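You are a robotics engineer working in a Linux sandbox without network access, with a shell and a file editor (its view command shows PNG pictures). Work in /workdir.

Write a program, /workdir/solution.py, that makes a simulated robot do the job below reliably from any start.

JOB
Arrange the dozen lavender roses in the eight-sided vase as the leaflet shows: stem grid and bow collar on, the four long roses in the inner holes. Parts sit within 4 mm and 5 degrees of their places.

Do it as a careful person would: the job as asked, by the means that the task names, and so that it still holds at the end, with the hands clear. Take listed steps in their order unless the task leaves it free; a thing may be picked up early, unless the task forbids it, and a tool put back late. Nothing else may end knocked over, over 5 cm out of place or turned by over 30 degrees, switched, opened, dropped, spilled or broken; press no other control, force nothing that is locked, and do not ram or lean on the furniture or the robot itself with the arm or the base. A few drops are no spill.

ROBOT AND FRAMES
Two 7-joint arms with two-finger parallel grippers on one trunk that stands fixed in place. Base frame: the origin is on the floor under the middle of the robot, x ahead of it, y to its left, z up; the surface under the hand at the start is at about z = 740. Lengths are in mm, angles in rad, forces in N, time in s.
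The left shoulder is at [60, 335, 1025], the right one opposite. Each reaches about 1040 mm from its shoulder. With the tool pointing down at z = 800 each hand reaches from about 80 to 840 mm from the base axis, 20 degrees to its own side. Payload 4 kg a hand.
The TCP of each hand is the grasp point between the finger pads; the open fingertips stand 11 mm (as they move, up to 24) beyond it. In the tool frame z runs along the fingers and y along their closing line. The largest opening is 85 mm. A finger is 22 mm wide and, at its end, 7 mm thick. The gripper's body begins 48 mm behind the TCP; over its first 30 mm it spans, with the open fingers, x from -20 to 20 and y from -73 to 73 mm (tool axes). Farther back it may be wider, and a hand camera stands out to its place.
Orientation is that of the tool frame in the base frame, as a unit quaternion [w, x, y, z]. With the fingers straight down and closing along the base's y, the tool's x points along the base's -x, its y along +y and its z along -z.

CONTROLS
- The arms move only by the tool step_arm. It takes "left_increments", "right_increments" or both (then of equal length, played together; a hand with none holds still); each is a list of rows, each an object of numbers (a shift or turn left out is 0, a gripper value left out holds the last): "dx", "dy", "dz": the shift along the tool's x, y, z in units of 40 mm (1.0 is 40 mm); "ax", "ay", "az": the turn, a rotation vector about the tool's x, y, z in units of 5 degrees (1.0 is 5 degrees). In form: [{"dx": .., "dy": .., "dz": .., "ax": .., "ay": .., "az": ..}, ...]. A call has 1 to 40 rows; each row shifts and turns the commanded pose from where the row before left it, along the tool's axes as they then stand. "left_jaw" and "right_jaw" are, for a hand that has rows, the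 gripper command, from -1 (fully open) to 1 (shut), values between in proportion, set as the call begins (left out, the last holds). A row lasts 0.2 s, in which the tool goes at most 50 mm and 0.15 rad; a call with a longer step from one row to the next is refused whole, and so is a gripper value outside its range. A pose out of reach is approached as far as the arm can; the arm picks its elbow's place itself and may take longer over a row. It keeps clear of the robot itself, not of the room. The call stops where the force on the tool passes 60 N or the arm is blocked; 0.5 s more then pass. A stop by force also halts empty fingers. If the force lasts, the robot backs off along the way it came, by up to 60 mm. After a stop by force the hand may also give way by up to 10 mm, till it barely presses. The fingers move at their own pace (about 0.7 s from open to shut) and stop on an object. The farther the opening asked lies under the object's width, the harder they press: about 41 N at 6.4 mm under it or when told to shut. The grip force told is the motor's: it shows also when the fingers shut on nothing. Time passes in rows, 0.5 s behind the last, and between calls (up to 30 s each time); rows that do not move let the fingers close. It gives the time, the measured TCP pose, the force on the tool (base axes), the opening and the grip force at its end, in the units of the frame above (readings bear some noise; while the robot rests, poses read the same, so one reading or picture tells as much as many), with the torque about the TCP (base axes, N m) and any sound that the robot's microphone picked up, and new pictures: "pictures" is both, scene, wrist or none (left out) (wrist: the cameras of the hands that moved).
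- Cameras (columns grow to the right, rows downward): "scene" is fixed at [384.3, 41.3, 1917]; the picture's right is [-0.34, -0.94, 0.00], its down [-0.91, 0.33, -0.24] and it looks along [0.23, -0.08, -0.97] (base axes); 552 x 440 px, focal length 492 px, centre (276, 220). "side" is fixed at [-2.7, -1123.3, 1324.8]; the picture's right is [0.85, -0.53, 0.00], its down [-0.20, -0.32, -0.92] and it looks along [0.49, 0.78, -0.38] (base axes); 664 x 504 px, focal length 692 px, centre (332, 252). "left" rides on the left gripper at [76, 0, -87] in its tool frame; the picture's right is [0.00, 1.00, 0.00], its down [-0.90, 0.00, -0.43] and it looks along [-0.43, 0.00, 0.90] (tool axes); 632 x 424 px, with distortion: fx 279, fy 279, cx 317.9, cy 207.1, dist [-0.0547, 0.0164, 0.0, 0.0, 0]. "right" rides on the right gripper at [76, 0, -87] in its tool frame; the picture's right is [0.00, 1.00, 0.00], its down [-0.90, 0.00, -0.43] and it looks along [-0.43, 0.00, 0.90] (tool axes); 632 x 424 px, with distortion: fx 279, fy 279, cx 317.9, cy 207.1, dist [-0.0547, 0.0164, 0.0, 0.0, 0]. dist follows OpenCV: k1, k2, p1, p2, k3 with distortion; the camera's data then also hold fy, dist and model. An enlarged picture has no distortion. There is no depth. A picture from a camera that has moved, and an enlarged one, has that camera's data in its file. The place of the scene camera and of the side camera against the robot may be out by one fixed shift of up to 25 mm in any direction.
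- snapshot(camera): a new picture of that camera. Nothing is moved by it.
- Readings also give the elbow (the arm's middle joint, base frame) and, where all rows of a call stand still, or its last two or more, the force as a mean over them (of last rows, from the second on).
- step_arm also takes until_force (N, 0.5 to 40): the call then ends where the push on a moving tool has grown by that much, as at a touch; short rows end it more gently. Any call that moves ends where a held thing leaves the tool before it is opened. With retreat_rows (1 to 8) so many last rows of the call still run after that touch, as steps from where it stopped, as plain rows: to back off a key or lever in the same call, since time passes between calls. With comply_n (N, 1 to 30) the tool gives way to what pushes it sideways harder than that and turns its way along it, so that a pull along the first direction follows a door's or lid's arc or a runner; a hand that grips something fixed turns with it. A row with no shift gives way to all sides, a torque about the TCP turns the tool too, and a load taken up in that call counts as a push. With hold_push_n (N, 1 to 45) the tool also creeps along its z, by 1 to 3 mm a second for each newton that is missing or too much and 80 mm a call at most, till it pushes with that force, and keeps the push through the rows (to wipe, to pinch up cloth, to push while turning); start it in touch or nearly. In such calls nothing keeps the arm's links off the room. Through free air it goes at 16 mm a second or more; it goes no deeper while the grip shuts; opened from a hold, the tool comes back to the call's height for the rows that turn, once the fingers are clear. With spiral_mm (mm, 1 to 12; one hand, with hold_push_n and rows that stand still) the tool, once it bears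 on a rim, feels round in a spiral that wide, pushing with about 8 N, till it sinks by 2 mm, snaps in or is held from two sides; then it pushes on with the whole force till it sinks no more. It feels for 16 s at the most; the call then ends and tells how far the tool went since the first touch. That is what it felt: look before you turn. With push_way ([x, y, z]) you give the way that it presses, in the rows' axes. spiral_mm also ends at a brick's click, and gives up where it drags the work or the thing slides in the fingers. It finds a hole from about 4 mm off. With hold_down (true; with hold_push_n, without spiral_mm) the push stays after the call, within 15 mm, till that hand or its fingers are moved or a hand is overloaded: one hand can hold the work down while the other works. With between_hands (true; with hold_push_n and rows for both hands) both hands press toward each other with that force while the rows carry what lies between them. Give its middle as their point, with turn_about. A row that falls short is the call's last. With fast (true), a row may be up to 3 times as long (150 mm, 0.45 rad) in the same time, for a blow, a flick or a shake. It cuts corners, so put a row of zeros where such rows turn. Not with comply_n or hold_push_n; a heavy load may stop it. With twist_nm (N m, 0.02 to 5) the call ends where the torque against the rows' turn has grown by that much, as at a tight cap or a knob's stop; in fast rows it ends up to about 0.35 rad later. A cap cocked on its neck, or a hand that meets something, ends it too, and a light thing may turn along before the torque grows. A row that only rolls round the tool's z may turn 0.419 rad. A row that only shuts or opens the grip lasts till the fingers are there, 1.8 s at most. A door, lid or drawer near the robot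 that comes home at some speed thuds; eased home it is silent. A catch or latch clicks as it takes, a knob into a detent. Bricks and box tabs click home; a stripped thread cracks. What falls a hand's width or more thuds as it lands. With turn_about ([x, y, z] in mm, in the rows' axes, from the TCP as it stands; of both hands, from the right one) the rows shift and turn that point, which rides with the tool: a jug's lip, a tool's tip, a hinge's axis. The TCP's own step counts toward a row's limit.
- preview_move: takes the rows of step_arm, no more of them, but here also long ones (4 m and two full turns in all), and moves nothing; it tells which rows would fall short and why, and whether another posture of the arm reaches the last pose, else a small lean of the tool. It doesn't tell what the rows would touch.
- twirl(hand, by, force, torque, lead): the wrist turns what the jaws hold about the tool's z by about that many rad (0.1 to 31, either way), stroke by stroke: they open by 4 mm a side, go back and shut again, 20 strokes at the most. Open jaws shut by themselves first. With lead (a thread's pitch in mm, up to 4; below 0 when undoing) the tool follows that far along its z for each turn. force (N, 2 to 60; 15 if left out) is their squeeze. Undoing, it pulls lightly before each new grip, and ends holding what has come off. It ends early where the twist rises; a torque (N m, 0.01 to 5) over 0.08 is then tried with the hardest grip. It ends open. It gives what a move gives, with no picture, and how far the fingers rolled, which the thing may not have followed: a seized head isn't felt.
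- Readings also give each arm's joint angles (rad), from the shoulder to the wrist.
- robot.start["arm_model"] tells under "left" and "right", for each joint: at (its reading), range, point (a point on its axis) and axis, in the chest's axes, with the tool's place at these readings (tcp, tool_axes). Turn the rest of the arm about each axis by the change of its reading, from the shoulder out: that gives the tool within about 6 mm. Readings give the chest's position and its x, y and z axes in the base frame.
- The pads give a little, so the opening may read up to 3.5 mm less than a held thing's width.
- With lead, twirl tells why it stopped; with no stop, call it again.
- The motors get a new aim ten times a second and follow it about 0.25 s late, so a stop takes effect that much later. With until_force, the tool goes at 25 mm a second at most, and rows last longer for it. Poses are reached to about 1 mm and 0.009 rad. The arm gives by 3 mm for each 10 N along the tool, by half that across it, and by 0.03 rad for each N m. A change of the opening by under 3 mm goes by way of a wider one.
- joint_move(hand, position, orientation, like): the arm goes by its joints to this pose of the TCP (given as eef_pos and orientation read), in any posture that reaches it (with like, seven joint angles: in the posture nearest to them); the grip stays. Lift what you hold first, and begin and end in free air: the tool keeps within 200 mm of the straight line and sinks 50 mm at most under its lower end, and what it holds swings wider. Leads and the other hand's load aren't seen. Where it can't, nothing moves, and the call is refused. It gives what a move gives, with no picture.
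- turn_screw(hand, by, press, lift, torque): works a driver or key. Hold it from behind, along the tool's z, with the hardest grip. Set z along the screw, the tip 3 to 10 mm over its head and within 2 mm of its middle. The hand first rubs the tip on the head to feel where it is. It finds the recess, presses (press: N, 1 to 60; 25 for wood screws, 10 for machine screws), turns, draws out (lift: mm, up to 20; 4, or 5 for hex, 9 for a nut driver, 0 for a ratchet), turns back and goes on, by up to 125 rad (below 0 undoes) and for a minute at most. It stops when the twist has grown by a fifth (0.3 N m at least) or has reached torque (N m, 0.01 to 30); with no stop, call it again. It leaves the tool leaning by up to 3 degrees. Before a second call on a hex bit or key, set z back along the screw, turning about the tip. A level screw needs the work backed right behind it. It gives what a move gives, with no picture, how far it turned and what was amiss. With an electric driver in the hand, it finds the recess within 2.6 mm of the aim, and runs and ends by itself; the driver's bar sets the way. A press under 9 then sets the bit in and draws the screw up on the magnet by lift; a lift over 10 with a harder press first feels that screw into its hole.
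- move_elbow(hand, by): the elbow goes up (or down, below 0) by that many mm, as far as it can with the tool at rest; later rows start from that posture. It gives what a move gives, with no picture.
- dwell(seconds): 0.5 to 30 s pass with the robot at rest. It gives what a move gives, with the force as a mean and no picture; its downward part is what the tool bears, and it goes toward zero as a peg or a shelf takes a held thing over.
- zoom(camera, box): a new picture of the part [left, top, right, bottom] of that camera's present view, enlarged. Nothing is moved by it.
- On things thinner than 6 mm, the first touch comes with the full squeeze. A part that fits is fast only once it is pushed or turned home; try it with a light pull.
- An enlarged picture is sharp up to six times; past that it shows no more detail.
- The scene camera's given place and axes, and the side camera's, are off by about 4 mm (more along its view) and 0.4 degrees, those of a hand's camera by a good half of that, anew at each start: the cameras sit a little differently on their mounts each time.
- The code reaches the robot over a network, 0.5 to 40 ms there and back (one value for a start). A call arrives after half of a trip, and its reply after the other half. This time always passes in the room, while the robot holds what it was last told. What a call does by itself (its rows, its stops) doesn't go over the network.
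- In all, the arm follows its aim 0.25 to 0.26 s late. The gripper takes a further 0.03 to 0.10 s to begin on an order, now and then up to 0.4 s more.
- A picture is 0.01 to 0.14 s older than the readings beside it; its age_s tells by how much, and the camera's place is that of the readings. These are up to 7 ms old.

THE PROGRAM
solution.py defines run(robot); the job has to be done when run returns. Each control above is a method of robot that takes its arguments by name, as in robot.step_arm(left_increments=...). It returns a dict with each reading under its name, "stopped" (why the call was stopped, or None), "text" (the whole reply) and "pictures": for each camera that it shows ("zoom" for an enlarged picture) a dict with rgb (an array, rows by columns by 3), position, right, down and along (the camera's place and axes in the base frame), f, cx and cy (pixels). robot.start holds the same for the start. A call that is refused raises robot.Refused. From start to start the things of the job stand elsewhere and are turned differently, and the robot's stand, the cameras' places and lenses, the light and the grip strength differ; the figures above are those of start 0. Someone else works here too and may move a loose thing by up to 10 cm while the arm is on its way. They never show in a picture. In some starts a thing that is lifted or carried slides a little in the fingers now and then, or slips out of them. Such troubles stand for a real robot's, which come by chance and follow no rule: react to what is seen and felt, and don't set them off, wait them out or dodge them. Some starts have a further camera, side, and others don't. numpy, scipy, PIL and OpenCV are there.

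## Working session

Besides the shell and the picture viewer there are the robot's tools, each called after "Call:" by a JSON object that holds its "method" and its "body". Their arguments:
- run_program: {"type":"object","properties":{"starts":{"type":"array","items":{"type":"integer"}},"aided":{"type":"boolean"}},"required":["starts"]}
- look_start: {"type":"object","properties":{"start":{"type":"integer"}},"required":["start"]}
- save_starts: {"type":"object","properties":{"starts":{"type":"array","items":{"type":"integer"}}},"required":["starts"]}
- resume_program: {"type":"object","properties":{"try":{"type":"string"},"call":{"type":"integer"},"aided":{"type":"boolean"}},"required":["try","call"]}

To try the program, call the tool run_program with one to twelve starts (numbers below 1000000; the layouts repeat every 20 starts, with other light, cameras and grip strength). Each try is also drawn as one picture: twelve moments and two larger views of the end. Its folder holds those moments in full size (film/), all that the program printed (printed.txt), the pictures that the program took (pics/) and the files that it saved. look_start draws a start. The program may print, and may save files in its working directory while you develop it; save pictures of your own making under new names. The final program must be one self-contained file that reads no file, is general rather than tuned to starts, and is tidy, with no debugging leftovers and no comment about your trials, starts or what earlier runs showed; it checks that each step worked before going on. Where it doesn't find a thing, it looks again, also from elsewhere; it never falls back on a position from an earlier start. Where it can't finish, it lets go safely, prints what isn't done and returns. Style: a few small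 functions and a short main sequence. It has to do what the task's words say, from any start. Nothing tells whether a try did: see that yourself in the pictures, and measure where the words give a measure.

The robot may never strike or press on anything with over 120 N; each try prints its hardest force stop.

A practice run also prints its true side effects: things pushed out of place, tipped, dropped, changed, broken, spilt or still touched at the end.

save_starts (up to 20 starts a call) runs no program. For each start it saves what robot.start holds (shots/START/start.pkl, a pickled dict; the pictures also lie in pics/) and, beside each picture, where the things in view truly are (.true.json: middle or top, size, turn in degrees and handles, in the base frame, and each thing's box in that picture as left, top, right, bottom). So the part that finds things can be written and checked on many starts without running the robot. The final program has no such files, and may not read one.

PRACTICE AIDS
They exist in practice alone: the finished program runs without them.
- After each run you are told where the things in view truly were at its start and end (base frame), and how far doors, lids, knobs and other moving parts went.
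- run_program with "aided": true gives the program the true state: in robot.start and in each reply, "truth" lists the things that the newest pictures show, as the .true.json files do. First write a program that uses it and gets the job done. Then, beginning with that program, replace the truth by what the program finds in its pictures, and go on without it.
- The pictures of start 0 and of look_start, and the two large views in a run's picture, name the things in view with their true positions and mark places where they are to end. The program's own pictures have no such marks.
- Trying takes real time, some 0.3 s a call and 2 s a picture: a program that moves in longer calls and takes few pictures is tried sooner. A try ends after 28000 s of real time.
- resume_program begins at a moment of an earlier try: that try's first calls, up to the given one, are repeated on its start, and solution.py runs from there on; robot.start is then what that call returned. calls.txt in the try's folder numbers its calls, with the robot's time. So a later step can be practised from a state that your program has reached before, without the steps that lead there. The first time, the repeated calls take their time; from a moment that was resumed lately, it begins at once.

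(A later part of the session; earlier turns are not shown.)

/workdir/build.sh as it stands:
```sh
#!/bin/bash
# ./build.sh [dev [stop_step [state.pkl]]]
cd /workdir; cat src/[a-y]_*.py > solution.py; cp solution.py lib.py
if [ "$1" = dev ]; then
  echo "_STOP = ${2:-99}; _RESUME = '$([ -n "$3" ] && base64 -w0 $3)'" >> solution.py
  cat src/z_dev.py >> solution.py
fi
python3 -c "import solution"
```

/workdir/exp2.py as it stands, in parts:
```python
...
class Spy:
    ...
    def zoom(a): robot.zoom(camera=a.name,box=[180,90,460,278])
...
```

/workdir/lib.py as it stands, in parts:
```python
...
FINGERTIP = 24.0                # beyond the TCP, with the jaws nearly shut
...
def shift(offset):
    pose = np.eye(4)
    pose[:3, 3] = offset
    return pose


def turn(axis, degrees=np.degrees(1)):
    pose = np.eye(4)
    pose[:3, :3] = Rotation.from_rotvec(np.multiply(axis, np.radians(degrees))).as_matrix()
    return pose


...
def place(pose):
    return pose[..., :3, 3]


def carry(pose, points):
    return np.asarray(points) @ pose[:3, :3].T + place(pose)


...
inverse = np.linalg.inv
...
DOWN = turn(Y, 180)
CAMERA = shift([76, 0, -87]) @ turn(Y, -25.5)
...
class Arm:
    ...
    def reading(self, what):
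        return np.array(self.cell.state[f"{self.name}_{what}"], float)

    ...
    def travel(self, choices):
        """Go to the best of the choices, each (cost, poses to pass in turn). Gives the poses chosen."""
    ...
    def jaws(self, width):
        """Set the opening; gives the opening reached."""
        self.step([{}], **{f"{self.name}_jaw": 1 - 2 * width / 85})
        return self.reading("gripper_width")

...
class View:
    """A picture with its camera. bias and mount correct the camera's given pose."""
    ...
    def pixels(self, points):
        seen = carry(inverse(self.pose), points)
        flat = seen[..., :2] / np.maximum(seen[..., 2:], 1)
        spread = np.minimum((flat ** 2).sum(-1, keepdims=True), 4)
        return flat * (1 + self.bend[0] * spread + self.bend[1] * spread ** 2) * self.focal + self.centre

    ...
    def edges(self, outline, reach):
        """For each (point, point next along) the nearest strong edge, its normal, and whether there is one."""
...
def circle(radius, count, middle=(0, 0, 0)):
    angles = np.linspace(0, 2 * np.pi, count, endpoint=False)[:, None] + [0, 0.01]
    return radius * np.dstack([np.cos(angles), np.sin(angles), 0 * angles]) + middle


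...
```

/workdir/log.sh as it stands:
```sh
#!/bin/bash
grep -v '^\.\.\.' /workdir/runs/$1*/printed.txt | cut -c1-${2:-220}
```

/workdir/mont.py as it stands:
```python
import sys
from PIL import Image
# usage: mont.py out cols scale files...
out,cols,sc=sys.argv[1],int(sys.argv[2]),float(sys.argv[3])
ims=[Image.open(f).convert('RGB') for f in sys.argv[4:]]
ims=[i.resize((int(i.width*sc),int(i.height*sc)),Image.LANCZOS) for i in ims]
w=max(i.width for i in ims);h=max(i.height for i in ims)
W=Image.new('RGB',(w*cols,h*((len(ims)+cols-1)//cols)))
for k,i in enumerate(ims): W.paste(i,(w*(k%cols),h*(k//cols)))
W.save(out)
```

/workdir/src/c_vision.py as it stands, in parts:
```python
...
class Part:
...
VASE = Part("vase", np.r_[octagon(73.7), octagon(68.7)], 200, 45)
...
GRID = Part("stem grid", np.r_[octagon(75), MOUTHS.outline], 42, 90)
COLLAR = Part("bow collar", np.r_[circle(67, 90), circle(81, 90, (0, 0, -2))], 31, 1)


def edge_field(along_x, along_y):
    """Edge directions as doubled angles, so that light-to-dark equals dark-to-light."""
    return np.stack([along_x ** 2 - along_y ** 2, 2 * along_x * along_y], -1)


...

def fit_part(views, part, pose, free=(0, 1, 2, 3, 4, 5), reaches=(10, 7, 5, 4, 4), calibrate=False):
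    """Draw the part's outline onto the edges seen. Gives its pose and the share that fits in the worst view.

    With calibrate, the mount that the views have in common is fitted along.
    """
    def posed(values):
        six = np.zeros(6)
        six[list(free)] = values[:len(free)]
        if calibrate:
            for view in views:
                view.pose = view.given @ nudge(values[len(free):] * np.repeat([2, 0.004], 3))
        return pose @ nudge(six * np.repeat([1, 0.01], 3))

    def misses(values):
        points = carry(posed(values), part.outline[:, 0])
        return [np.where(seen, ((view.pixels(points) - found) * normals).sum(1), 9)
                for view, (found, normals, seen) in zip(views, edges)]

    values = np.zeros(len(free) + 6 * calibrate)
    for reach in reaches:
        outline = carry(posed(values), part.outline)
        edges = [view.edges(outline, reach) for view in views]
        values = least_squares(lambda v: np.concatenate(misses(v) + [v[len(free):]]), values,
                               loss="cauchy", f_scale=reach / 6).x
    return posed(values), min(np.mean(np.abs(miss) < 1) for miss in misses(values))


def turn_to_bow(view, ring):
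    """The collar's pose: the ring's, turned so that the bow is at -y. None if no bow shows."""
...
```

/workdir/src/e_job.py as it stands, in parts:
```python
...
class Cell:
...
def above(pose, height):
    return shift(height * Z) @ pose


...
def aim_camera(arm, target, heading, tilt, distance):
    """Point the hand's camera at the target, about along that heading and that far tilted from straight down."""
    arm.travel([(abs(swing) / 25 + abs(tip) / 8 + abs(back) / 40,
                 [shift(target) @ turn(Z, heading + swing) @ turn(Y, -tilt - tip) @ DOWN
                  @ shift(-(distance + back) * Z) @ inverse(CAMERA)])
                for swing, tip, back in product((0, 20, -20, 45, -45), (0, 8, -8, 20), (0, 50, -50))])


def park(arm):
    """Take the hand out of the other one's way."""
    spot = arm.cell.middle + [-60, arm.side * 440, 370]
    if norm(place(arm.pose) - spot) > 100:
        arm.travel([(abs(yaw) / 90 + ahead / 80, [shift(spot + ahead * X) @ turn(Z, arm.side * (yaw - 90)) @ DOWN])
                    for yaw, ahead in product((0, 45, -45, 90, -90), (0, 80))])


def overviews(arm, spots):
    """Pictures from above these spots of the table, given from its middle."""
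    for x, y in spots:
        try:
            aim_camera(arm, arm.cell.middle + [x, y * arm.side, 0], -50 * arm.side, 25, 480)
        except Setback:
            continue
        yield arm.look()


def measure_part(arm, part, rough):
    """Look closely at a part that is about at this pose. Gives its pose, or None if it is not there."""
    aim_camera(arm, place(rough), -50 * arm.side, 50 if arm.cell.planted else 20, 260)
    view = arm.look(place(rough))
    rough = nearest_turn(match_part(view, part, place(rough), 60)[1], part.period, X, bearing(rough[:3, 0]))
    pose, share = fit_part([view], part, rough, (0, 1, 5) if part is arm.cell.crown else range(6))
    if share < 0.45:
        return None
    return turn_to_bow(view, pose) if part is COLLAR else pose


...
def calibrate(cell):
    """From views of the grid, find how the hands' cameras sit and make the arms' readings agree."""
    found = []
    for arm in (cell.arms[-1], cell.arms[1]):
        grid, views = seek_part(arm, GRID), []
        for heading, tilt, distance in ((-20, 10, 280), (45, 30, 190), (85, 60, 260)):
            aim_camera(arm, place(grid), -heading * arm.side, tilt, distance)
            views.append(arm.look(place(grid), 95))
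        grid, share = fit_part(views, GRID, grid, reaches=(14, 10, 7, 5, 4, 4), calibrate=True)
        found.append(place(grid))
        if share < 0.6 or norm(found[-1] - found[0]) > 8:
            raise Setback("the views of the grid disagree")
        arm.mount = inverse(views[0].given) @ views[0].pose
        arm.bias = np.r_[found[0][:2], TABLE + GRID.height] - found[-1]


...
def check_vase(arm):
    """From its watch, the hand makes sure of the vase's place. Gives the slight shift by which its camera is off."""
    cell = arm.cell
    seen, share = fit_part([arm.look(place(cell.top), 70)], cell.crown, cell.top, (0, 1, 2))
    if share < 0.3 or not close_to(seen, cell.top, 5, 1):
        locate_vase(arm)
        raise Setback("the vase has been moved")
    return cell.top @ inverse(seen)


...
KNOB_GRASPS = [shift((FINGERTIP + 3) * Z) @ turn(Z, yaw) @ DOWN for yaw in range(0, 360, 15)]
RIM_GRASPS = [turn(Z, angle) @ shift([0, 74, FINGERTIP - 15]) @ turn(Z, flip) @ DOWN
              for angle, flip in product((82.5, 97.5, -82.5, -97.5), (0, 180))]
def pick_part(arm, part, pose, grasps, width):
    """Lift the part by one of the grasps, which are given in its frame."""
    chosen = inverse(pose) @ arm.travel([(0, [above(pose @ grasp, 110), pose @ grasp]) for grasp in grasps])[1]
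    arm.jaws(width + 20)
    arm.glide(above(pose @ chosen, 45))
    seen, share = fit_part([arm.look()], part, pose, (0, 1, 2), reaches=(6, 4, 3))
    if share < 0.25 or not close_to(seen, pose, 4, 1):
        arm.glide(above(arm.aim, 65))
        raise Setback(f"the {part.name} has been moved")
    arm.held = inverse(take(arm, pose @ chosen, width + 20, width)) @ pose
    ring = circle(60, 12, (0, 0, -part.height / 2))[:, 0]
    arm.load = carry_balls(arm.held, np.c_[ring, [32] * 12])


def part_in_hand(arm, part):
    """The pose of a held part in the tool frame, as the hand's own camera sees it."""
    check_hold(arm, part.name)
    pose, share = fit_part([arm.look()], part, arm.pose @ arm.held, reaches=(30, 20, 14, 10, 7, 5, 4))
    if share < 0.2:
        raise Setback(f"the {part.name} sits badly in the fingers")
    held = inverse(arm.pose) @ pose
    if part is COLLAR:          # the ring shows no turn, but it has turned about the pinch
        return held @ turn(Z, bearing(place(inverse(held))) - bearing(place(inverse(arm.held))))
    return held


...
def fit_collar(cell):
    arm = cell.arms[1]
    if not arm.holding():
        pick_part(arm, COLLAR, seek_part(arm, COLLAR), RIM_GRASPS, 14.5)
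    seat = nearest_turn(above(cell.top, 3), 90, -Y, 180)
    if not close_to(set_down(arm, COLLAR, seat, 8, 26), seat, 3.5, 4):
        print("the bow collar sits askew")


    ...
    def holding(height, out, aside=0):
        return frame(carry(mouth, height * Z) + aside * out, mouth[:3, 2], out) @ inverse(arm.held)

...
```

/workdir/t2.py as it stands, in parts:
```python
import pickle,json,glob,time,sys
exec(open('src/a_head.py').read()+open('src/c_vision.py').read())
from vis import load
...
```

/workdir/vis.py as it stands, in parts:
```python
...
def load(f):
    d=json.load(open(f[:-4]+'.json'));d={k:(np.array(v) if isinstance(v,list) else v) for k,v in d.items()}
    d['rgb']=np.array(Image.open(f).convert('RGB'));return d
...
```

Call:
{"method": "resume_program", "body": {"try": "010_start5", "call": 34, "aided": true}}

```text
start 5: the program crashed; ended at 182 s after 79 calls; force stops 0; side effects: none; picture: runs/011_start5/film.png
truly, at the start (base frame, mm): eight-sided vase middle [450.0, 40.0, 840.0], turned -67.0 degrees; stem grid middle [292.0, 40.0, 774.0], turned -67.0 degrees; bow collar middle [630.0, 40.0, 755.0], turned 90.0 degrees; long lavender rose middle [596.0, 412.0, 754.0], turned 180.0 degrees; long lavender rose middle [596.0, 323.0, 754.0], turned 180.0 degrees; long lavender rose middle [596.0, -243.0, 754.0], turned 180.0 degrees; long lavender rose middle [596.0, -332.0, 754.0], turned 180.0 degrees; short lavender rose middle [474.0, 368.0, 754.0], turned 0.0 degrees; short lavender rose middle [474.0, 278.0, 754.0], turned 0.0 degrees; short lavender rose middle [474.0, 218.0, 754.0], turned 0.0 degrees; short lavender rose middle [474.0, 158.0, 754.0], turned 0.0 degrees; short lavender rose middle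 [474.0, -78.0, 754.0], turned 0.0 degrees; short lavender rose middle [474.0, -138.0, 754.0], turned 0.0 degrees; short lavender rose middle [474.0, -198.0, 754.0], turned 0.0 degrees; short lavender rose middle [474.0, -288.0, 754.0], turned 0.0 degrees
truly, at the end (base frame, mm): eight-sided vase middle [450.0, 40.0, 840.0], turned -68.0 degrees; stem grid middle [450.0, 39.0, 938.0], turned -68.0 degrees; bow collar middle [630.0, 40.0, 755.0], turned 90.0 degrees; long lavender rose middle [596.0, 412.0, 754.0], turned 180.0 degrees; long lavender rose middle [596.0, 323.0, 754.0], turned 180.0 degrees; long lavender rose middle [596.0, -243.0, 754.0], turned 180.0 degrees; long lavender rose middle [596.0, -332.0, 754.0], turned 180.0 degrees; short lavender rose middle [474.0, 368.0, 754.0], turned 0.0 degrees; short lavender rose middle [474.0, 278.0, 754.0], turned 0.0 degrees; short lavender rose middle [474.0, 218.0, 754.0], turned 0.0 degrees; short lavender rose middle [474.0, 158.0, 754.0], turned 0.0 degrees; short lavender rose middle [474.0, -78.0, 754.0], turned 0.0 degrees; short lavender rose middle [474.0, -138.0, 754.0], turned 0.0 degrees; short lavender rose middle [474.0, -198.0, 754.0], turned 0.0 degrees; short lavender rose middle [474.0, -288.0, 754.0], turned 0.0 degrees; rose vase leaflet middle [864.0, 26.0, 873.0], turned -90.0 degrees
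...........................................................................................................................................................................................................................................................................................................................................................................................................................................................................................................................................................................................................................................................................................................................................................................................................................................................................................................................................................................................................................................................................................................................................................................................................................................................................................................................................................................................................................................................................................
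Traceback (most recent call last):
  File "solution.py", line 1001, in run
    try: _run(_G['spy'])
         ~~~~^^^^^^^^^^^
  File "solution.py", line 917, in run
    persist(step, cell)
    ~~~~~~~^^^^^^^^^^^^
  File "solution.py", line 977, in persist
    r = _persist(g, c, *a, **k); _G['done'] += 1
  File "solution.py", line 908, in persist
    raise trouble
  File "solution.py", line 905, in persist
    return step(cell)
  File "solution.py", line 975, in g
    try: return step(c)
                ~~~~^^^
  File "solution.py", line 775, in fit_collar
    pick_part(arm, COLLAR, seek_part(arm, COLLAR), RIM_GRASPS, 14.5)
    ~~~~~~~~~^^^^^^^^^^^^^^^^^^^^^^^^^^^^^^^^^^^^^^^^^^^^^^^^^^^^^^^
  File "solution.py", line 722, in pick_part
    raise Setback(f"the {part.name} has been moved")
<run_path>.Setback: the bow collar has been moved
```

```bash
cd /workdir && ./log.sh 011; ls runs/011*
```

```text
 match_part  vase 350 -> (0.22 <[ 317.6 -476.4  940. ] [21.  0.  0.]>)
 match_part  vase 350 -> (0.39 <[ 507.6 -158.4  940. ] [21.  0.  0.]>)
      TRUE eight(450,40,840 y-67 t0) stem (292,40,774 y-67 t0) bow c(630,40,755 y90 t0) long (596,412,754 y180 t88) long (596,323,754 y180 t88) long (596,-243,754 y180 t88) long (596,-332,754 y180 t88) short(474,368,754 
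===== 64/38 step 1 fit_grid <[447.2  38.2 940. ] [24.  0.  0.]>
64/40 match_part  vase 450 -> (0.21 <[  57.2 -381.8  940. ] [0. 0. 0.]>)
64/40 match_part  vase 450 -> (0.74 <[449.2  26.2 940. ] [24.  0.  0.]>)
78/45 match_part  vase 60 -> (0.71 <[449.2  40.2 940. ] [24.  0.  0.]>)
78/45 fit_part  vase -> (<[449.8  39.5 940. ] [22.5  0.   0. ]> 0.80)
78/47 match_part  stem grid 450 -> (0.68 <[293.2  40.2 782. ] [21.  0.  0.]>)
78/47 match_part  stem grid 450 -> (0.72 <[291.2  28.2 782. ] [24.  0.  0.]>)
83/50 match_part  stem grid 60 -> (0.64 <[291.2  40.2 782. ] [24.  0.  0.]>)
83/50 fit_part  stem grid  -> (<[291.8  39.4 782.1] [22.7 -0.1  0.1]> 0.99)
90/55 fit_part  stem grid -> (<[291.8  39.4 782.3] [22.7 -0.1  0.1]> 0.88)
    92/56 glide touch False [291.   40.  809.2] left [-0.8  0.6  0.1] F [ 0.4 -0.5  0.9] w 36.9
96/59 take left 37 17 -> <[291.   39.6 809.5] [172.5   0.1 180. ]>
      TRUE stem (293,41,905 y-68 t0)
104/63 fit_part  stem grid -> (<[ 450.3   40.9 1055.1] [22.   0.  -0.2]> 0.72)
      TRUE stem (451,41,1048 y-68 t0)
104/63 part_in_hand left stem grid -> <[-0.4  1.  27.6] [150.1  -0.2 180. ]>
105/65 fit_part  vase -> (<[449.5  39.9 939.5] [22.5  0.   0. ]> 0.44)
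      TRUE stem (450,39,1003 y-68 t0)
105/65 check_vase right -> <[ 0.3 -0.4  0.5] [-0.  0.  0.]>
105/66 fit_part  stem grid -> (<[ 450.3   38.8 1010.8] [22.4 -0.  -0.1]> 0.73)
105/66 part_in_hand left stem grid -> <[-0.5  1.1 27.7] [150.2  -0.2 180. ]>
    110/68 glide touch True [449.1  37.8 973.7] left [-0.  -0.7  4. ] F [-0.3  0.2 -3.1] w 16.7
118/73 match_part  stem grid 60 -> (0.59 <[449.8  39.5 946. ] [21.  0.  0.]>)
      TRUE stem (450,39,938 y-68 t0)
118/73 fit_part  stem grid  -> (<[449.9  39.  945.8] [22.3 -0.1  0. ]> 0.90)
===== 118/73 step 2 fit_collar <[449.9  39.  945.8] [22.3 -0.1  0. ]>
118/75 match_part  bow collar 450 -> (0.24 <[619.2  40.2 771. ] [0. 0. 0.]>)
118/75 match_part  bow collar 450 -> (0.20 <[507.2 460.2 771. ] [0. 0. 0.]>)
121/77 match_part  bow collar 450 -> (0.43 <[619.2  38.2 771. ] [0. 0. 0.]>)
125/80 match_part  bow collar 60 -> (0.51 <[623.2  40.2 771. ] [0. 0. 0.]>)
      TRUE rose (864,26,873 y-90 t0)
125/80 fit_part  bow collar  -> (<[624.4  38.5 766.3] [ 2.6 -0.1  0.2]> 0.76)
125/80 turn_to_bow  -> <[624.4  38.5 766.3] [79.1 -0.2 -0.1]>
141/87 fit_part  bow collar -> (<[620.7  38.6 768. ] [79.1 -0.2 -0.1]> 0.74)
143/88 !!!!! SETBACK the bow collar has been moved
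143/90 match_part  bow collar 450 -> (0.56 <[623.2  40.2 771. ] [0. 0. 0.]>)
143/90 match_part  bow collar 450 -> (0.51 <[623.2  28.2 771. ] [0. 0. 0.]>)
153/94 match_part  bow collar 60 -> (0.43 <[623.2  40.2 771. ] [0. 0. 0.]>)
153/94 fit_part  bow collar  -> (<[624.1  38.2 765.3] [ 1.6 -0.2 -0.1]> 0.70)
153/94 turn_to_bow  -> <[624.1  38.2 765.3] [106.6   0.2  -0.1]>
162/99 fit_part  bow collar -> (<[620.1  40.8 764.8] [106.6   0.2  -0.1]> 0.51)
164/100 !!!!! SETBACK the bow collar has been moved
164/102 match_part  bow collar 450 -> (0.53 <[621.2  38.2 771. ] [0. 0. 0.]>)
164/102 match_part  bow collar 450 -> (0.25 <[493.2  20.2 771. ] [0. 0. 0.]>)
172/105 match_part  bow collar 60 -> (0.44 <[623.2  40.2 771. ] [0. 0. 0.]>)
172/105 fit_part  bow collar  -> (<[624.3  38.2 765.6] [ 1.9 -0.1  0.1]> 0.71)
172/105 turn_to_bow  -> <[624.3  38.2 765.6] [105.6  -0.1  -0.2]>
181/110 fit_part  bow collar -> (<[620.1  40.8 764.5] [105.6  -0.1  -0.2]> 0.51)
182/111 !!!!! SETBACK the bow collar has been moved
mounts [('left', array([-0.8, -1.4, -1. ]), '<[2.2 0.  3.7] [0.1 0.  0.3]>'), ('right', array([ 0. ,  0. , -0.6]), '<[1.3 1.1 0.3] [-0.  -0.1 -0.1]>')] real 163 cpu 10
END eight(450,40,840 y-68 t0) stem (450,39,938 y-68 t0) bow c(630,40,755 y90 t0) long (596,412,754 y180 t88) long (596,323,754 y180 t88) long (596,-243,754 y180 t88) long (596,-332,754 y180 t88) short(474,368,754 y0 t87)
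Traceback (most recent call last):
  File "solution.py", line 1001, in run
    try: _run(_G['spy'])
         ~~~~^^^^^^^^^^^
  File "solution.py", line 917, in run
    persist(step, cell)
    ~~~~~~~^^^^^^^^^^^^
  File "solution.py", line 977, in persist
    r = _persist(g, c, *a, **k); _G['done'] += 1
  File "solution.py", line 908, in persist
    raise trouble
  File "solution.py", line 905, in persist
    return step(cell)
  File "solution.py", line 975, in g
    try: return step(c)
                ~~~~^^^
  File "solution.py", line 775, in fit_collar
    pick_part(arm, COLLAR, seek_part(arm, COLLAR), RIM_GRASPS, 14.5)
    ~~~~~~~~~^^^^^^^^^^^^^^^^^^^^^^^^^^^^^^^^^^^^^^^^^^^^^^^^^^^^^^^
  File "solution.py", line 722, in pick_part
    raise Setback(f"the {part.name} has been moved")
<run_path>.Setback: the bow collar has been moved
calls.txt
film
film.png
pics
printed.txt
solution.py
state01_38.pkl
state02_73.pkl
```

```bash
cd /workdir && ls runs/011*/pics/*.png | xargs -n1 basename | tr '\n' ' '; tail -5 runs/011*/calls.txt; python3 mont.py /tmp/m.png 2 1 $(ls runs/011*/pics/*.png | grep -v -e scene -e side | tail -8 | head -6)
```

```text
044_zoom.png 045_scene.png 046_right.png 047_left.png 048_side.png 049_left.png 050_scene.png 057_zoom.png 058_left.png 059_scene.png 062_zoom.png 068_left.png 078_left.png 081_zoom.png 082_left.png 091_zoom.png 092_left.png 093_scene.png 095_left.png 099_zoom.png 108_left.png 110_left.png 111_scene.png 116_zoom.png 122_left.png 124_left.png 125_scene.png 128_zoom.png 134_left.png 136_side.png 137_scene.png 109 180.9 s step_arm
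110 180.9 s snapshot
111 182.3 s step_arm
112 182.3 s snapshot
113 182.3 s snapshot
```

View /tmp/m.png

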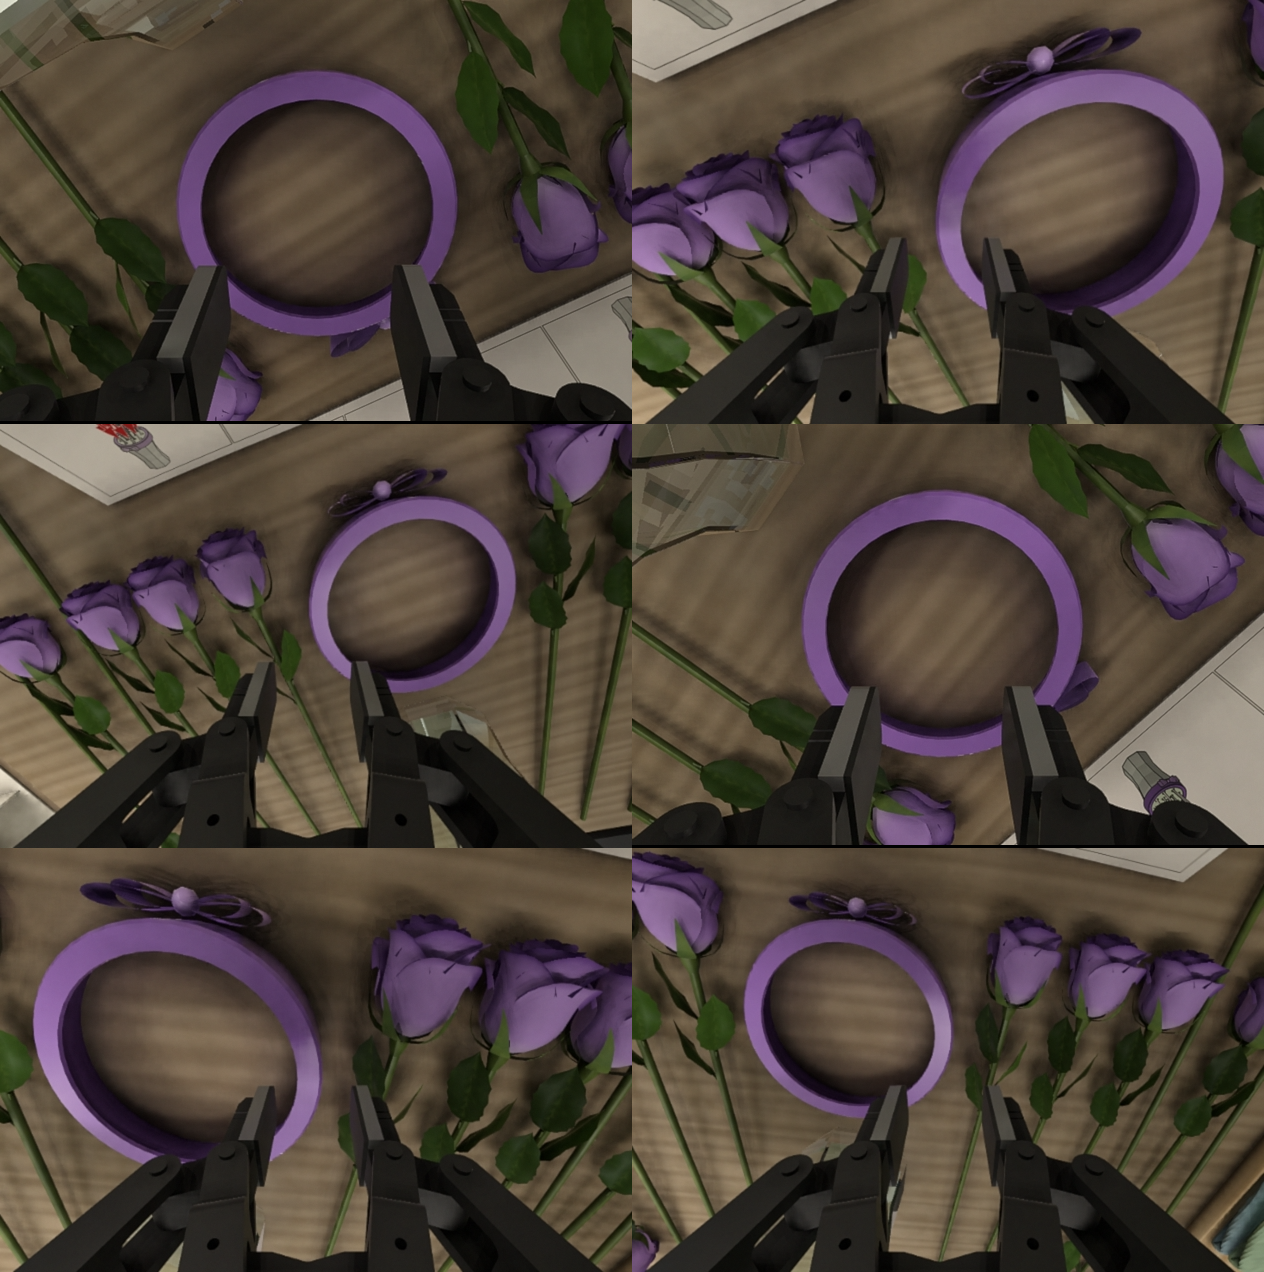

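```bash
cd /workdir && cat > dv.py <<'E'
from lib import *
from vis import load
import pickle,glob
from PIL import Image
np.set_printoptions(precision=2,suppress=True,linewidth=200)
def f(v): return None if v is None else f"<{place(v)} {np.round(Rotation.from_matrix(v[:3, :3]).as_euler('ZYX', degrees=True), 2)}>"
def state(run): return pickle.load(open(sorted(glob.glob(f'runs/{run:03d}*/state*.pkl'))[-1],'rb'))
def view(run,i,side,st=None):
    st=st or state(run); p=load(glob.glob(f'runs/{run:03d}*/pics/{i:03d}_*.png')[0]); v=View(p,*st['arms'][side][:2]) if side else View(p); v.rgb=p['rgb']; return v
def draw(v,*sets,scale=1):
    im=cv2.resize(v.rgb,None,fx=scale,fy=scale,interpolation=cv2.INTER_CUBIC)
    for P,c in zip(sets,[(255,255,0),(255,0,0),(0,255,255)]):
        for u in (v.pixels(P)+.5)*scale-.5:
            if 0<=u[0]<im.shape[1]-1 and 0<=u[1]<im.shape[0]-1: im[int(u[1]):int(u[1])+2,int(u[0]):int(u[0])+2]=c
    return im
def save(ims,cols=2,name='/tmp/m.png'):
    h=max(i.shape[0] for i in ims);w=max(i.shape[1] for i in ims);o=np.zeros((-(-len(ims)//cols)*h,cols*w,3),np.uint8)
    for k,i in enumerate(ims): o[k//cols*h:k//cols*h+i.shape[0],k%cols*w:k%cols*w+i.shape[1]]=i
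    Image.fromarray(o).save(name)
E
cat > t6.py <<'E'
from dv import *
vs=[view(11,i,1) for i in (99,108,110,116,122,124)]
# knot
px={1:(1040-632,58),2:(382,490-424),4:(184,900-848),5:(856-632,906-848)}
r=least_squares(lambda P:np.concatenate([vs[k].pixels(P)-u for k,u in px.items()]),[710,40,760]);print('knot',r.x,r.fun)
for r0,z0 in ((67,766),(66,768),(81,765),(80,768)):
    x=np.array([624,39,z0,r0],float)
    for reach in (6,4,3,3,2.5):
        E=[v.edges(circle(x[3],120,x[:3]),reach) for v in vs]
        def m(x): return np.concatenate([np.where(s,((v.pixels(circle(x[3],120,x[:3])[:,0])-fo)*n).sum(1),9) for v,(fo,n,s) in zip(vs,E)])
        x=least_squares(m,x,loss='cauchy',f_scale=.5).x
    print(x,(abs(m(x))<1).reshape(6,-1).mean(1))
    if r0==67:a=x
    if r0==81:b=x
p=load('runs/006_start5/pics/046_zoom.png')['rgb'];q=load('runs/006_start5/pics/038_zoom.png')['rgb']
save([draw(v,circle(a[3],120,a[:3])[:,0],circle(b[3],120,b[:3])[:,0]) for v in (vs[3],vs[4])]+[p,q])
E
python3 t6.py
```

```text
knot [710.75  39.65 756.79] [ 0.18  0.97 -0.09 -0.55 -0.09 -0.51  0.39 -0.08]
[622.62  39.55 770.33  65.23] [0.93 0.84 0.95 0.8  0.83 0.91]
[622.63  39.53 770.42  65.23] [0.93 0.86 0.94 0.81 0.84 0.88]
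[622.61  39.63 769.15  79.51] [0.86 0.83 0.87 0.86 0.6  0.82]
[622.61  39.61 769.14  79.51] [0.87 0.83 0.86 0.85 0.62 0.83]
```

View /tmp/m.png

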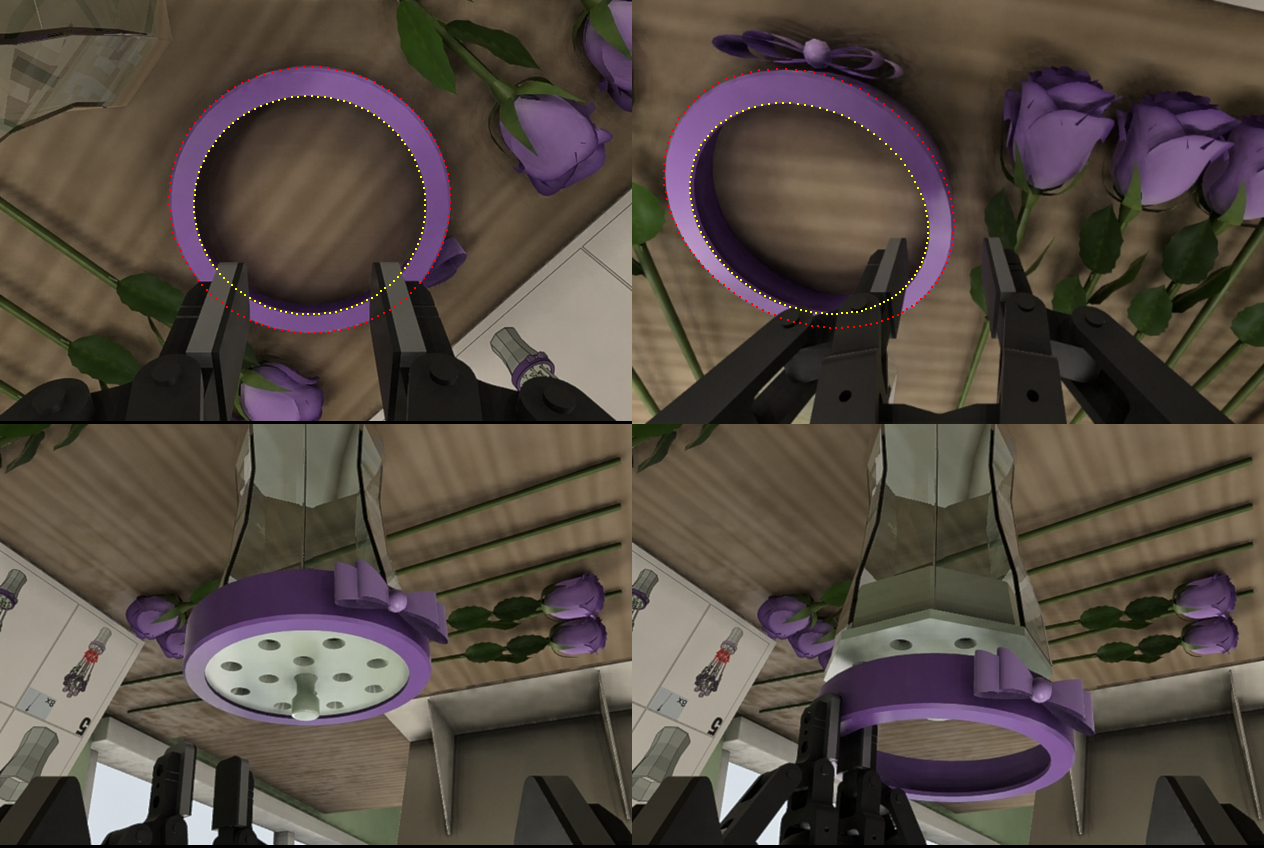

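```bash
cd /workdir && python3 - <<'E'
p='src/c_vision.py';s=open(p).read()
s=s.replace("np.r_[circle(67, 90), circle(81, 90, (0, 0, -2))], 31, 1)","np.r_[circle(65.2, 90), circle(79.5, 90, (0, 0, -1.2))], 30.4, 1)")
open(p,'w').write(s)
p='src/e_job.py';s=open(p).read()
a=s.index("    arm.travel([(abs(swing) / 25");b=s.index("def park")
s=s[:a]+'''    swings = [swing for swing in range(-180, 180, 20) if abs(swing) * tilt <= 1500]
    arm.travel([(abs(swing) * tilt / 1000 + abs(tip) / 8 + abs(back) / 40,
                 [shift(target) @ turn(Z, heading + swing) @ turn(Y, -tilt - tip) @ DOWN
                  @ shift(-(distance + back) * Z) @ inverse(CAMERA)])
                for swing, tip, back in product(swings, (0, 8, -8), (0, 40, -40))])
    if arm.reading("gripper_width") < 80 and not arm.holding():
        arm.jaws(85)


'''+s[b:]
s=s.replace("-50 * arm.side, 25, 480)","0, 0, 480)")
s=s.replace("50 if arm.cell.planted else 20, 260)","50 if arm.cell.planted else 0, 280)")
s=s.replace("((-20, 10, 280), (45, 30, 190), (85, 60, 260))","((-20, 20, 260), (45, 30, 190), (85, 60, 260))")
s=s.replace("shift([0, 74, FINGERTIP - 15])","shift([0, 73, FINGERTIP - 15])")
s=s.replace("above(cell.top, 3), 90","above(cell.top, 2.5), 90")
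open(p,'w').write(s)
E
./build.sh dev 4 runs/011*/state02_73.pkl
```

```text
(no output)
```

Call:
{"method": "resume_program", "body": {"try": "011_start5", "call": 73, "aided": true}}

```text
start 5: the program crashed; ended at 210 s after 70 calls; force stops 0; side effects: none; picture: runs/012_start5/film.png
truly, at the start (base frame, mm): eight-sided vase middle [450.0, 40.0, 840.0], turned -67.0 degrees; stem grid middle [292.0, 40.0, 774.0], turned -67.0 degrees; bow collar middle [630.0, 40.0, 755.0], turned 90.0 degrees; long lavender rose middle [596.0, 412.0, 754.0], turned 180.0 degrees; long lavender rose middle [596.0, 323.0, 754.0], turned 180.0 degrees; long lavender rose middle [596.0, -243.0, 754.0], turned 180.0 degrees; long lavender rose middle [596.0, -332.0, 754.0], turned 180.0 degrees; short lavender rose middle [474.0, 368.0, 754.0], turned 0.0 degrees; short lavender rose middle [474.0, 278.0, 754.0], turned 0.0 degrees; short lavender rose middle [474.0, 218.0, 754.0], turned 0.0 degrees; short lavender rose middle [474.0, 158.0, 754.0], turned 0.0 degrees; short lavender rose middle [474.0, -78.0, 754.0], turned 0.0 degrees; short lavender rose middle [474.0, -138.0, 754.0], turned 0.0 degrees; short lavender rose middle [474.0, -198.0, 754.0], turned 0.0 degrees; short lavender rose middle [474.0, -288.0, 754.0], turned 0.0 degrees
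truly, at the end (base frame, mm): eight-sided vase middle [450.0, 40.0, 840.0], turned -68.0 degrees; stem grid middle [450.0, 39.0, 938.0], turned -68.0 degrees; bow collar middle [630.0, 40.0, 755.0], turned 90.0 degrees; long lavender rose middle [596.0, 412.0, 754.0], turned 180.0 degrees; long lavender rose middle [596.0, 323.0, 754.0], turned 180.0 degrees; long lavender rose middle [596.0, -243.0, 754.0], turned 180.0 degrees; long lavender rose middle [596.0, -332.0, 754.0], turned 180.0 degrees; short lavender rose middle [474.0, 368.0, 754.0], turned 0.0 degrees; short lavender rose middle [474.0, 278.0, 754.0], turned 0.0 degrees; short lavender rose middle [474.0, 218.0, 754.0], turned 0.0 degrees; short lavender rose middle [474.0, 158.0, 754.0], turned 0.0 degrees; short lavender rose middle [474.0, -78.0, 754.0], turned 0.0 degrees; short lavender rose middle [474.0, -138.0, 754.0], turned 0.0 degrees; short lavender rose middle [474.0, -198.0, 754.0], turned 0.0 degrees; short lavender rose middle [474.0, -288.0, 754.0], turned 0.0 degrees; rose vase leaflet middle [864.0, 26.0, 873.0], turned -90.0 degrees
.........................................................................................................................................................................................................................................................................................................................................................................................................................................................................................................................................................................................................................................................................................................................................................................................................................................................................................................................................................................................................................................................................................................................................................................................................................................................................................................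.............................................................................................................................................................................................
Traceback (most recent call last):
  File "solution.py", line 1004, in run
    try: _run(_G['spy'])
         ~~~~^^^^^^^^^^^
  File "solution.py", line 920, in run
    persist(step, cell)
    ~~~~~~~^^^^^^^^^^^^
  File "solution.py", line 980, in persist
    r = _persist(g, c, *a, **k); _G['done'] += 1
  File "solution.py", line 911, in persist
    raise trouble
  File "solution.py", line 908, in persist
    return step(cell)
  File "solution.py", line 978, in g
    try: return step(c)
                ~~~~^^^
  File "solution.py", line 778, in fit_collar
    pick_part(arm, COLLAR, seek_part(arm, COLLAR), RIM_GRASPS, 14.5)
                           ~~~~~~~~~^^^^^^^^^^^^^
  File "solution.py", line 653, in seek_part
    raise Setback(f"the {part.name} is not to be found")
<run_path>.Setback: the bow collar is not to be found
```

```bash
cd /workdir && ./log.sh 012; ls runs/012*
```

```text
 match_part  vase 350 -> (0.29 <[645.5 -85.1 940. ] [18.  0.  0.]>)
 match_part  vase 350 -> (0.38 <[ 507.5 -161.1  940. ] [18.  0.  0.]>)
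      TRUE eight(450,40,840 y-68 t0) stem (450,39,938 y-68 t0) bow c(630,40,755 y90 t0) long (596,412,754 y180 t88) long (596,323,754 y180 t88) long (596,-243,754 y180 t88) long (596,-332,754 y180 t88) short(474,368,754 
===== 118/77 step 2 fit_collar <[449.9  39.  945.8] [22.3 -0.1  0. ]>
118/79 match_part  bow collar 450 -> (0.24 <[625.2  40.2 770.4] [0. 0. 0.]>)
118/79 match_part  bow collar 450 -> (0.22 <[505.2 462.2 770.4] [0. 0. 0.]>)
125/83 match_part  bow collar 450 -> (0.50 <[621.2  40.2 770.4] [0. 0. 0.]>)
127/85 match_part  bow collar 60 -> (0.79 <[623.2  40.2 770.4] [0. 0. 0.]>)
      TRUE rose (864,26,873 y-90 t0)
127/85 fit_part  bow collar  -> (<[ 612.4   31.3 1006.9] [-60.2 -16.1   9.2]> 0.04)
131/87 match_part  bow collar 450 -> (0.87 <[623.2  40.2 770.4] [0. 0. 0.]>)
135/89 match_part  bow collar 60 -> (0.79 <[623.2  40.2 770.4] [0. 0. 0.]>)
135/89 fit_part  bow collar  -> (<[ 623.7   41.5 1039.5] [-117.4    3.     3.1]> 0.00)
138/91 match_part  bow collar 450 -> (0.85 <[623.2  40.2 770.4] [0. 0. 0.]>)
141/93 match_part  bow collar 60 -> (0.78 <[623.2  40.2 770.4] [0. 0. 0.]>)
141/93 fit_part  bow collar  -> (<[623.   42.2 991.4] [-125.3   -2.4   -1.3]> 0.00)
146/95 match_part  bow collar 450 -> (0.62 <[621.2  38.2 770.4] [0. 0. 0.]>)
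150/97 match_part  bow collar 60 -> (0.78 <[623.2  40.2 770.4] [0. 0. 0.]>)
150/97 fit_part  bow collar  -> (<[ 620.2   39.6 1026.1] [-47.8   1.7  -4. ]> 0.04)
150/97 !!!!! SETBACK the bow collar is not to be found
150/99 match_part  bow collar 450 -> (0.85 <[623.2  40.2 770.4] [0. 0. 0.]>)
150/99 match_part  bow collar 450 -> (0.53 <[625.2  28.2 770.4] [0. 0. 0.]>)
152/101 match_part  bow collar 60 -> (0.78 <[623.2  40.2 770.4] [0. 0. 0.]>)
152/101 fit_part  bow collar  -> (<[622.9  44.3 926.6] [-64.1  -5.3  -1.8]> 0.07)
153/103 match_part  bow collar 60 -> (0.78 <[623.2  40.2 770.4] [0. 0. 0.]>)
153/103 fit_part  bow collar  -> (<[624.9  38.5 934.1] [-101.9   -7.     0.1]> 0.06)
155/105 match_part  bow collar 450 -> (0.50 <[621.2  40.2 770.4] [0. 0. 0.]>)
157/107 match_part  bow collar 60 -> (0.79 <[623.2  40.2 770.4] [0. 0. 0.]>)
157/107 fit_part  bow collar  -> (<[621.4  38.5 960.1] [-8.8 -1.2  9.4]> 0.01)
161/109 match_part  bow collar 450 -> (0.87 <[623.2  40.2 770.4] [0. 0. 0.]>)
165/111 match_part  bow collar 60 -> (0.78 <[623.2  40.2 770.4] [0. 0. 0.]>)
165/111 fit_part  bow collar  -> (<[656.8  37.3 981.9] [-54.1   5.9 -43.6]> 0.03)
168/113 match_part  bow collar 450 -> (0.84 <[623.2  40.2 770.4] [0. 0. 0.]>)
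171/115 match_part  bow collar 60 -> (0.79 <[623.2  40.2 770.4] [0. 0. 0.]>)
171/115 fit_part  bow collar  -> (<[624.4  39.5 993.6] [-38.4   2.3  -1.3]> 0.00)
176/117 match_part  bow collar 450 -> (0.65 <[621.2  38.2 770.4] [0. 0. 0.]>)
180/119 match_part  bow collar 60 -> (0.78 <[623.2  40.2 770.4] [0. 0. 0.]>)
180/119 fit_part  bow collar  -> (<[ 646.5   10.  1014.3] [ 27.9 -22.9  37.8]> 0.03)
180/119 !!!!! SETBACK the bow collar is not to be found
180/121 match_part  bow collar 450 -> (0.84 <[623.2  40.2 770.4] [0. 0. 0.]>)
180/121 match_part  bow collar 450 -> (0.53 <[625.2  28.2 770.4] [0. 0. 0.]>)
182/123 match_part  bow collar 60 -> (0.79 <[623.2  40.2 770.4] [0. 0. 0.]>)
182/123 fit_part  bow collar  -> (<[651.5  47.4 988.7] [-41.3  11.2 -38.7]> 0.00)
183/125 match_part  bow collar 60 -> (0.77 <[623.2  40.2 770.4] [0. 0. 0.]>)
183/125 fit_part  bow collar  -> (<[ 620.7   27.4 1038.7] [-105.2   -1.2    6.1]> 0.00)
186/127 match_part  bow collar 450 -> (0.49 <[621.2  40.2 770.4] [0. 0. 0.]>)
188/129 match_part  bow collar 60 -> (0.78 <[623.2  40.2 770.4] [0. 0. 0.]>)
188/129 fit_part  bow collar  -> (<[623.2  32.7 954.7] [-89.2   8.1  -0.9]> 0.02)
191/131 match_part  bow collar 450 -> (0.87 <[623.2  40.2 770.4] [0. 0. 0.]>)
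195/133 match_part  bow collar 60 -> (0.78 <[623.2  40.2 770.4] [0. 0. 0.]>)
195/133 fit_part  bow collar  -> (<[621.3  39.1 928.3] [-31.6   0.3   5. ]> 0.08)
198/135 match_part  bow collar 450 -> (0.84 <[623.2  40.2 770.4] [0. 0. 0.]>)
201/137 match_part  bow collar 60 -> (0.78 <[623.2  40.2 770.4] [0. 0. 0.]>)
201/137 fit_part  bow collar  -> (<[623.5  52.3 959.9] [-119.7   -5.6   -4.4]> 0.01)
206/139 match_part  bow collar 450 -> (0.62 <[621.2  38.2 770.4] [0. 0. 0.]>)
210/141 match_part  bow collar 60 -> (0.77 <[623.2  40.2 770.4] [0. 0. 0.]>)
210/141 fit_part  bow collar  -> (<[618.7  39.2 959. ] [-66.    3.9   4.1]> 0.01)
210/141 !!!!! SETBACK the bow collar is not to be found
mounts [('left', array([-0.8, -1.4, -1. ]), '<[2.2 0.  3.7] [0.1 0.  0.3]>'), ('right', array([ 0. ,  0. , -0.6]), '<[1.3 1.1 0.3] [-0.  -0.1 -0.1]>')] real 126 cpu 18
END eight(450,40,840 y-68 t0) stem (450,39,938 y-68 t0) bow c(630,40,755 y90 t0) long (596,412,754 y180 t88) long (596,323,754 y180 t88) long (596,-243,754 y180 t88) long (596,-332,754 y180 t88) short(474,368,754 y0 t87)
Traceback (most recent call last):
  File "solution.py", line 1004, in run
    try: _run(_G['spy'])
         ~~~~^^^^^^^^^^^
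  File "solution.py", line 920, in run
    persist(step, cell)
    ~~~~~~~^^^^^^^^^^^^
  File "solution.py", line 980, in persist
    r = _persist(g, c, *a, **k); _G['done'] += 1
  File "solution.py", line 911, in persist
    raise trouble
  File "solution.py", line 908, in persist
    return step(cell)
  File "solution.py", line 978, in g
    try: return step(c)
                ~~~~^^^
  File "solution.py", line 778, in fit_collar
    pick_part(arm, COLLAR, seek_part(arm, COLLAR), RIM_GRASPS, 14.5)
                           ~~~~~~~~~^^^^^^^^^^^^^
  File "solution.py", line 653, in seek_part
    raise Setback(f"the {part.name} is not to be found")
<run_path>.Setback: the bow collar is not to be found
calls.txt
film
film.png
pics
printed.txt
solution.py
state02_77.pkl
```

```bash
cd /workdir && python3 - <<'E'
p='src/c_vision.py';s=open(p).read()
s=s.replace('''def fit_part(views, part, pose, free=(0, 1, 2, 3, 4, 5), reaches=(10, 7, 5, 4, 4), calibrate=False):''','''def fit_part(views, part, pose, free, reaches=(10, 7, 5, 4, 4), calibrate=False):''')
s=s.replace('''    With calibrate, the mount''','''    free tells which of the three shifts and three turns may change.
    With calibrate, the mount''')
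s=s.replace('''    def posed(values):
        six = np.zeros(6)
        six[list(free)]''','''    free = [way for way in free if way != 5 or part is not COLLAR]

    def posed(values):
        six = np.zeros(6)
        six[free]''')
s=s.replace("misses(v) + [v[len(free):]])","misses(v) + [v[:len(free)] / 10, v[len(free):]])")
s=s.replace('''def edge_field(''','''SHIFTED, LEVEL, ANYHOW = (0, 1, 2), (0, 1, 2, 5), (0, 1, 2, 3, 4, 5)


def edge_field(''')
s=s.replace('''30.4, 1)


SHIFTED''','''30.4, 1)
SHIFTED''')
open(p,'w').write(s)
p='src/e_job.py';s=open(p).read()
s=s.replace("(0, 1, 5) if part is arm.cell.crown else range(6))","LEVEL)")
s=s.replace("GRID, grid, reaches=(14","GRID, grid, ANYHOW, (14")
s=s.replace("cell.top, (0, 1, 2))","cell.top, SHIFTED)")
s=s.replace("(0, 1, 2), reaches=(6, 4, 3))","SHIFTED, (6, 4, 3))")
s=s.replace("arm.held, reaches=(30","arm.held, ANYHOW, (30")
open(p,'w').write(s)
E
./build.sh; cat > t6.py <<'E'
from dv import *
ids=[int(x[-12:-9]) for x in sorted(glob.glob('runs/012*/pics/*zoom.png'))][1:6]
ims=[]
for i in ids:
    v=view(12,i,1);p,s=fit_part([v],COLLAR,shift([623,40,770.4]),LEVEL);b=turn_to_bow(v,p);print(i,f(p),s,f(b))
    ims.append(draw(v,carry(b,COLLAR.outline[:,0]),carry(b,circle(5.5,20,(0,-88.1,-13.6))[:,0])))
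save(ims[:4])
v=view(11,57,1);print(*(lambda p,s:(f(p),s))(*fit_part([v],VASE,shift([450,40,940])@turn(Z,22.5),LEVEL)))
E
python3 t6.py
```

```text
106 <[622.7   39.9  770.22] [0. 0. 0.]> 0.9166666666666666 <[622.7   39.9  770.22] [90.25  0.    0.  ]>
111 <[623.04  39.61 770.27] [0. 0. 0.]> 0.8833333333333333 <[623.04  39.61 770.27] [90.25  0.    0.  ]>
115 <[622.61  40.02 770.03] [0. 0. 0.]> 0.8944444444444445 <[622.61  40.02 770.03] [90.25  0.    0.  ]>
120 <[622.61  39.79 770.11] [0. 0. 0.]> 0.9166666666666666 <[622.61  39.79 770.11] [90.25  0.    0.  ]>
124 <[622.58  39.63 770.15] [0. 0. 0.]> 0.9 <[622.58  39.63 770.15] [90.25  0.    0.  ]>
<[450.1   39.46 938.99] [22.55  0.    0.  ]> 0.7857142857142857
```

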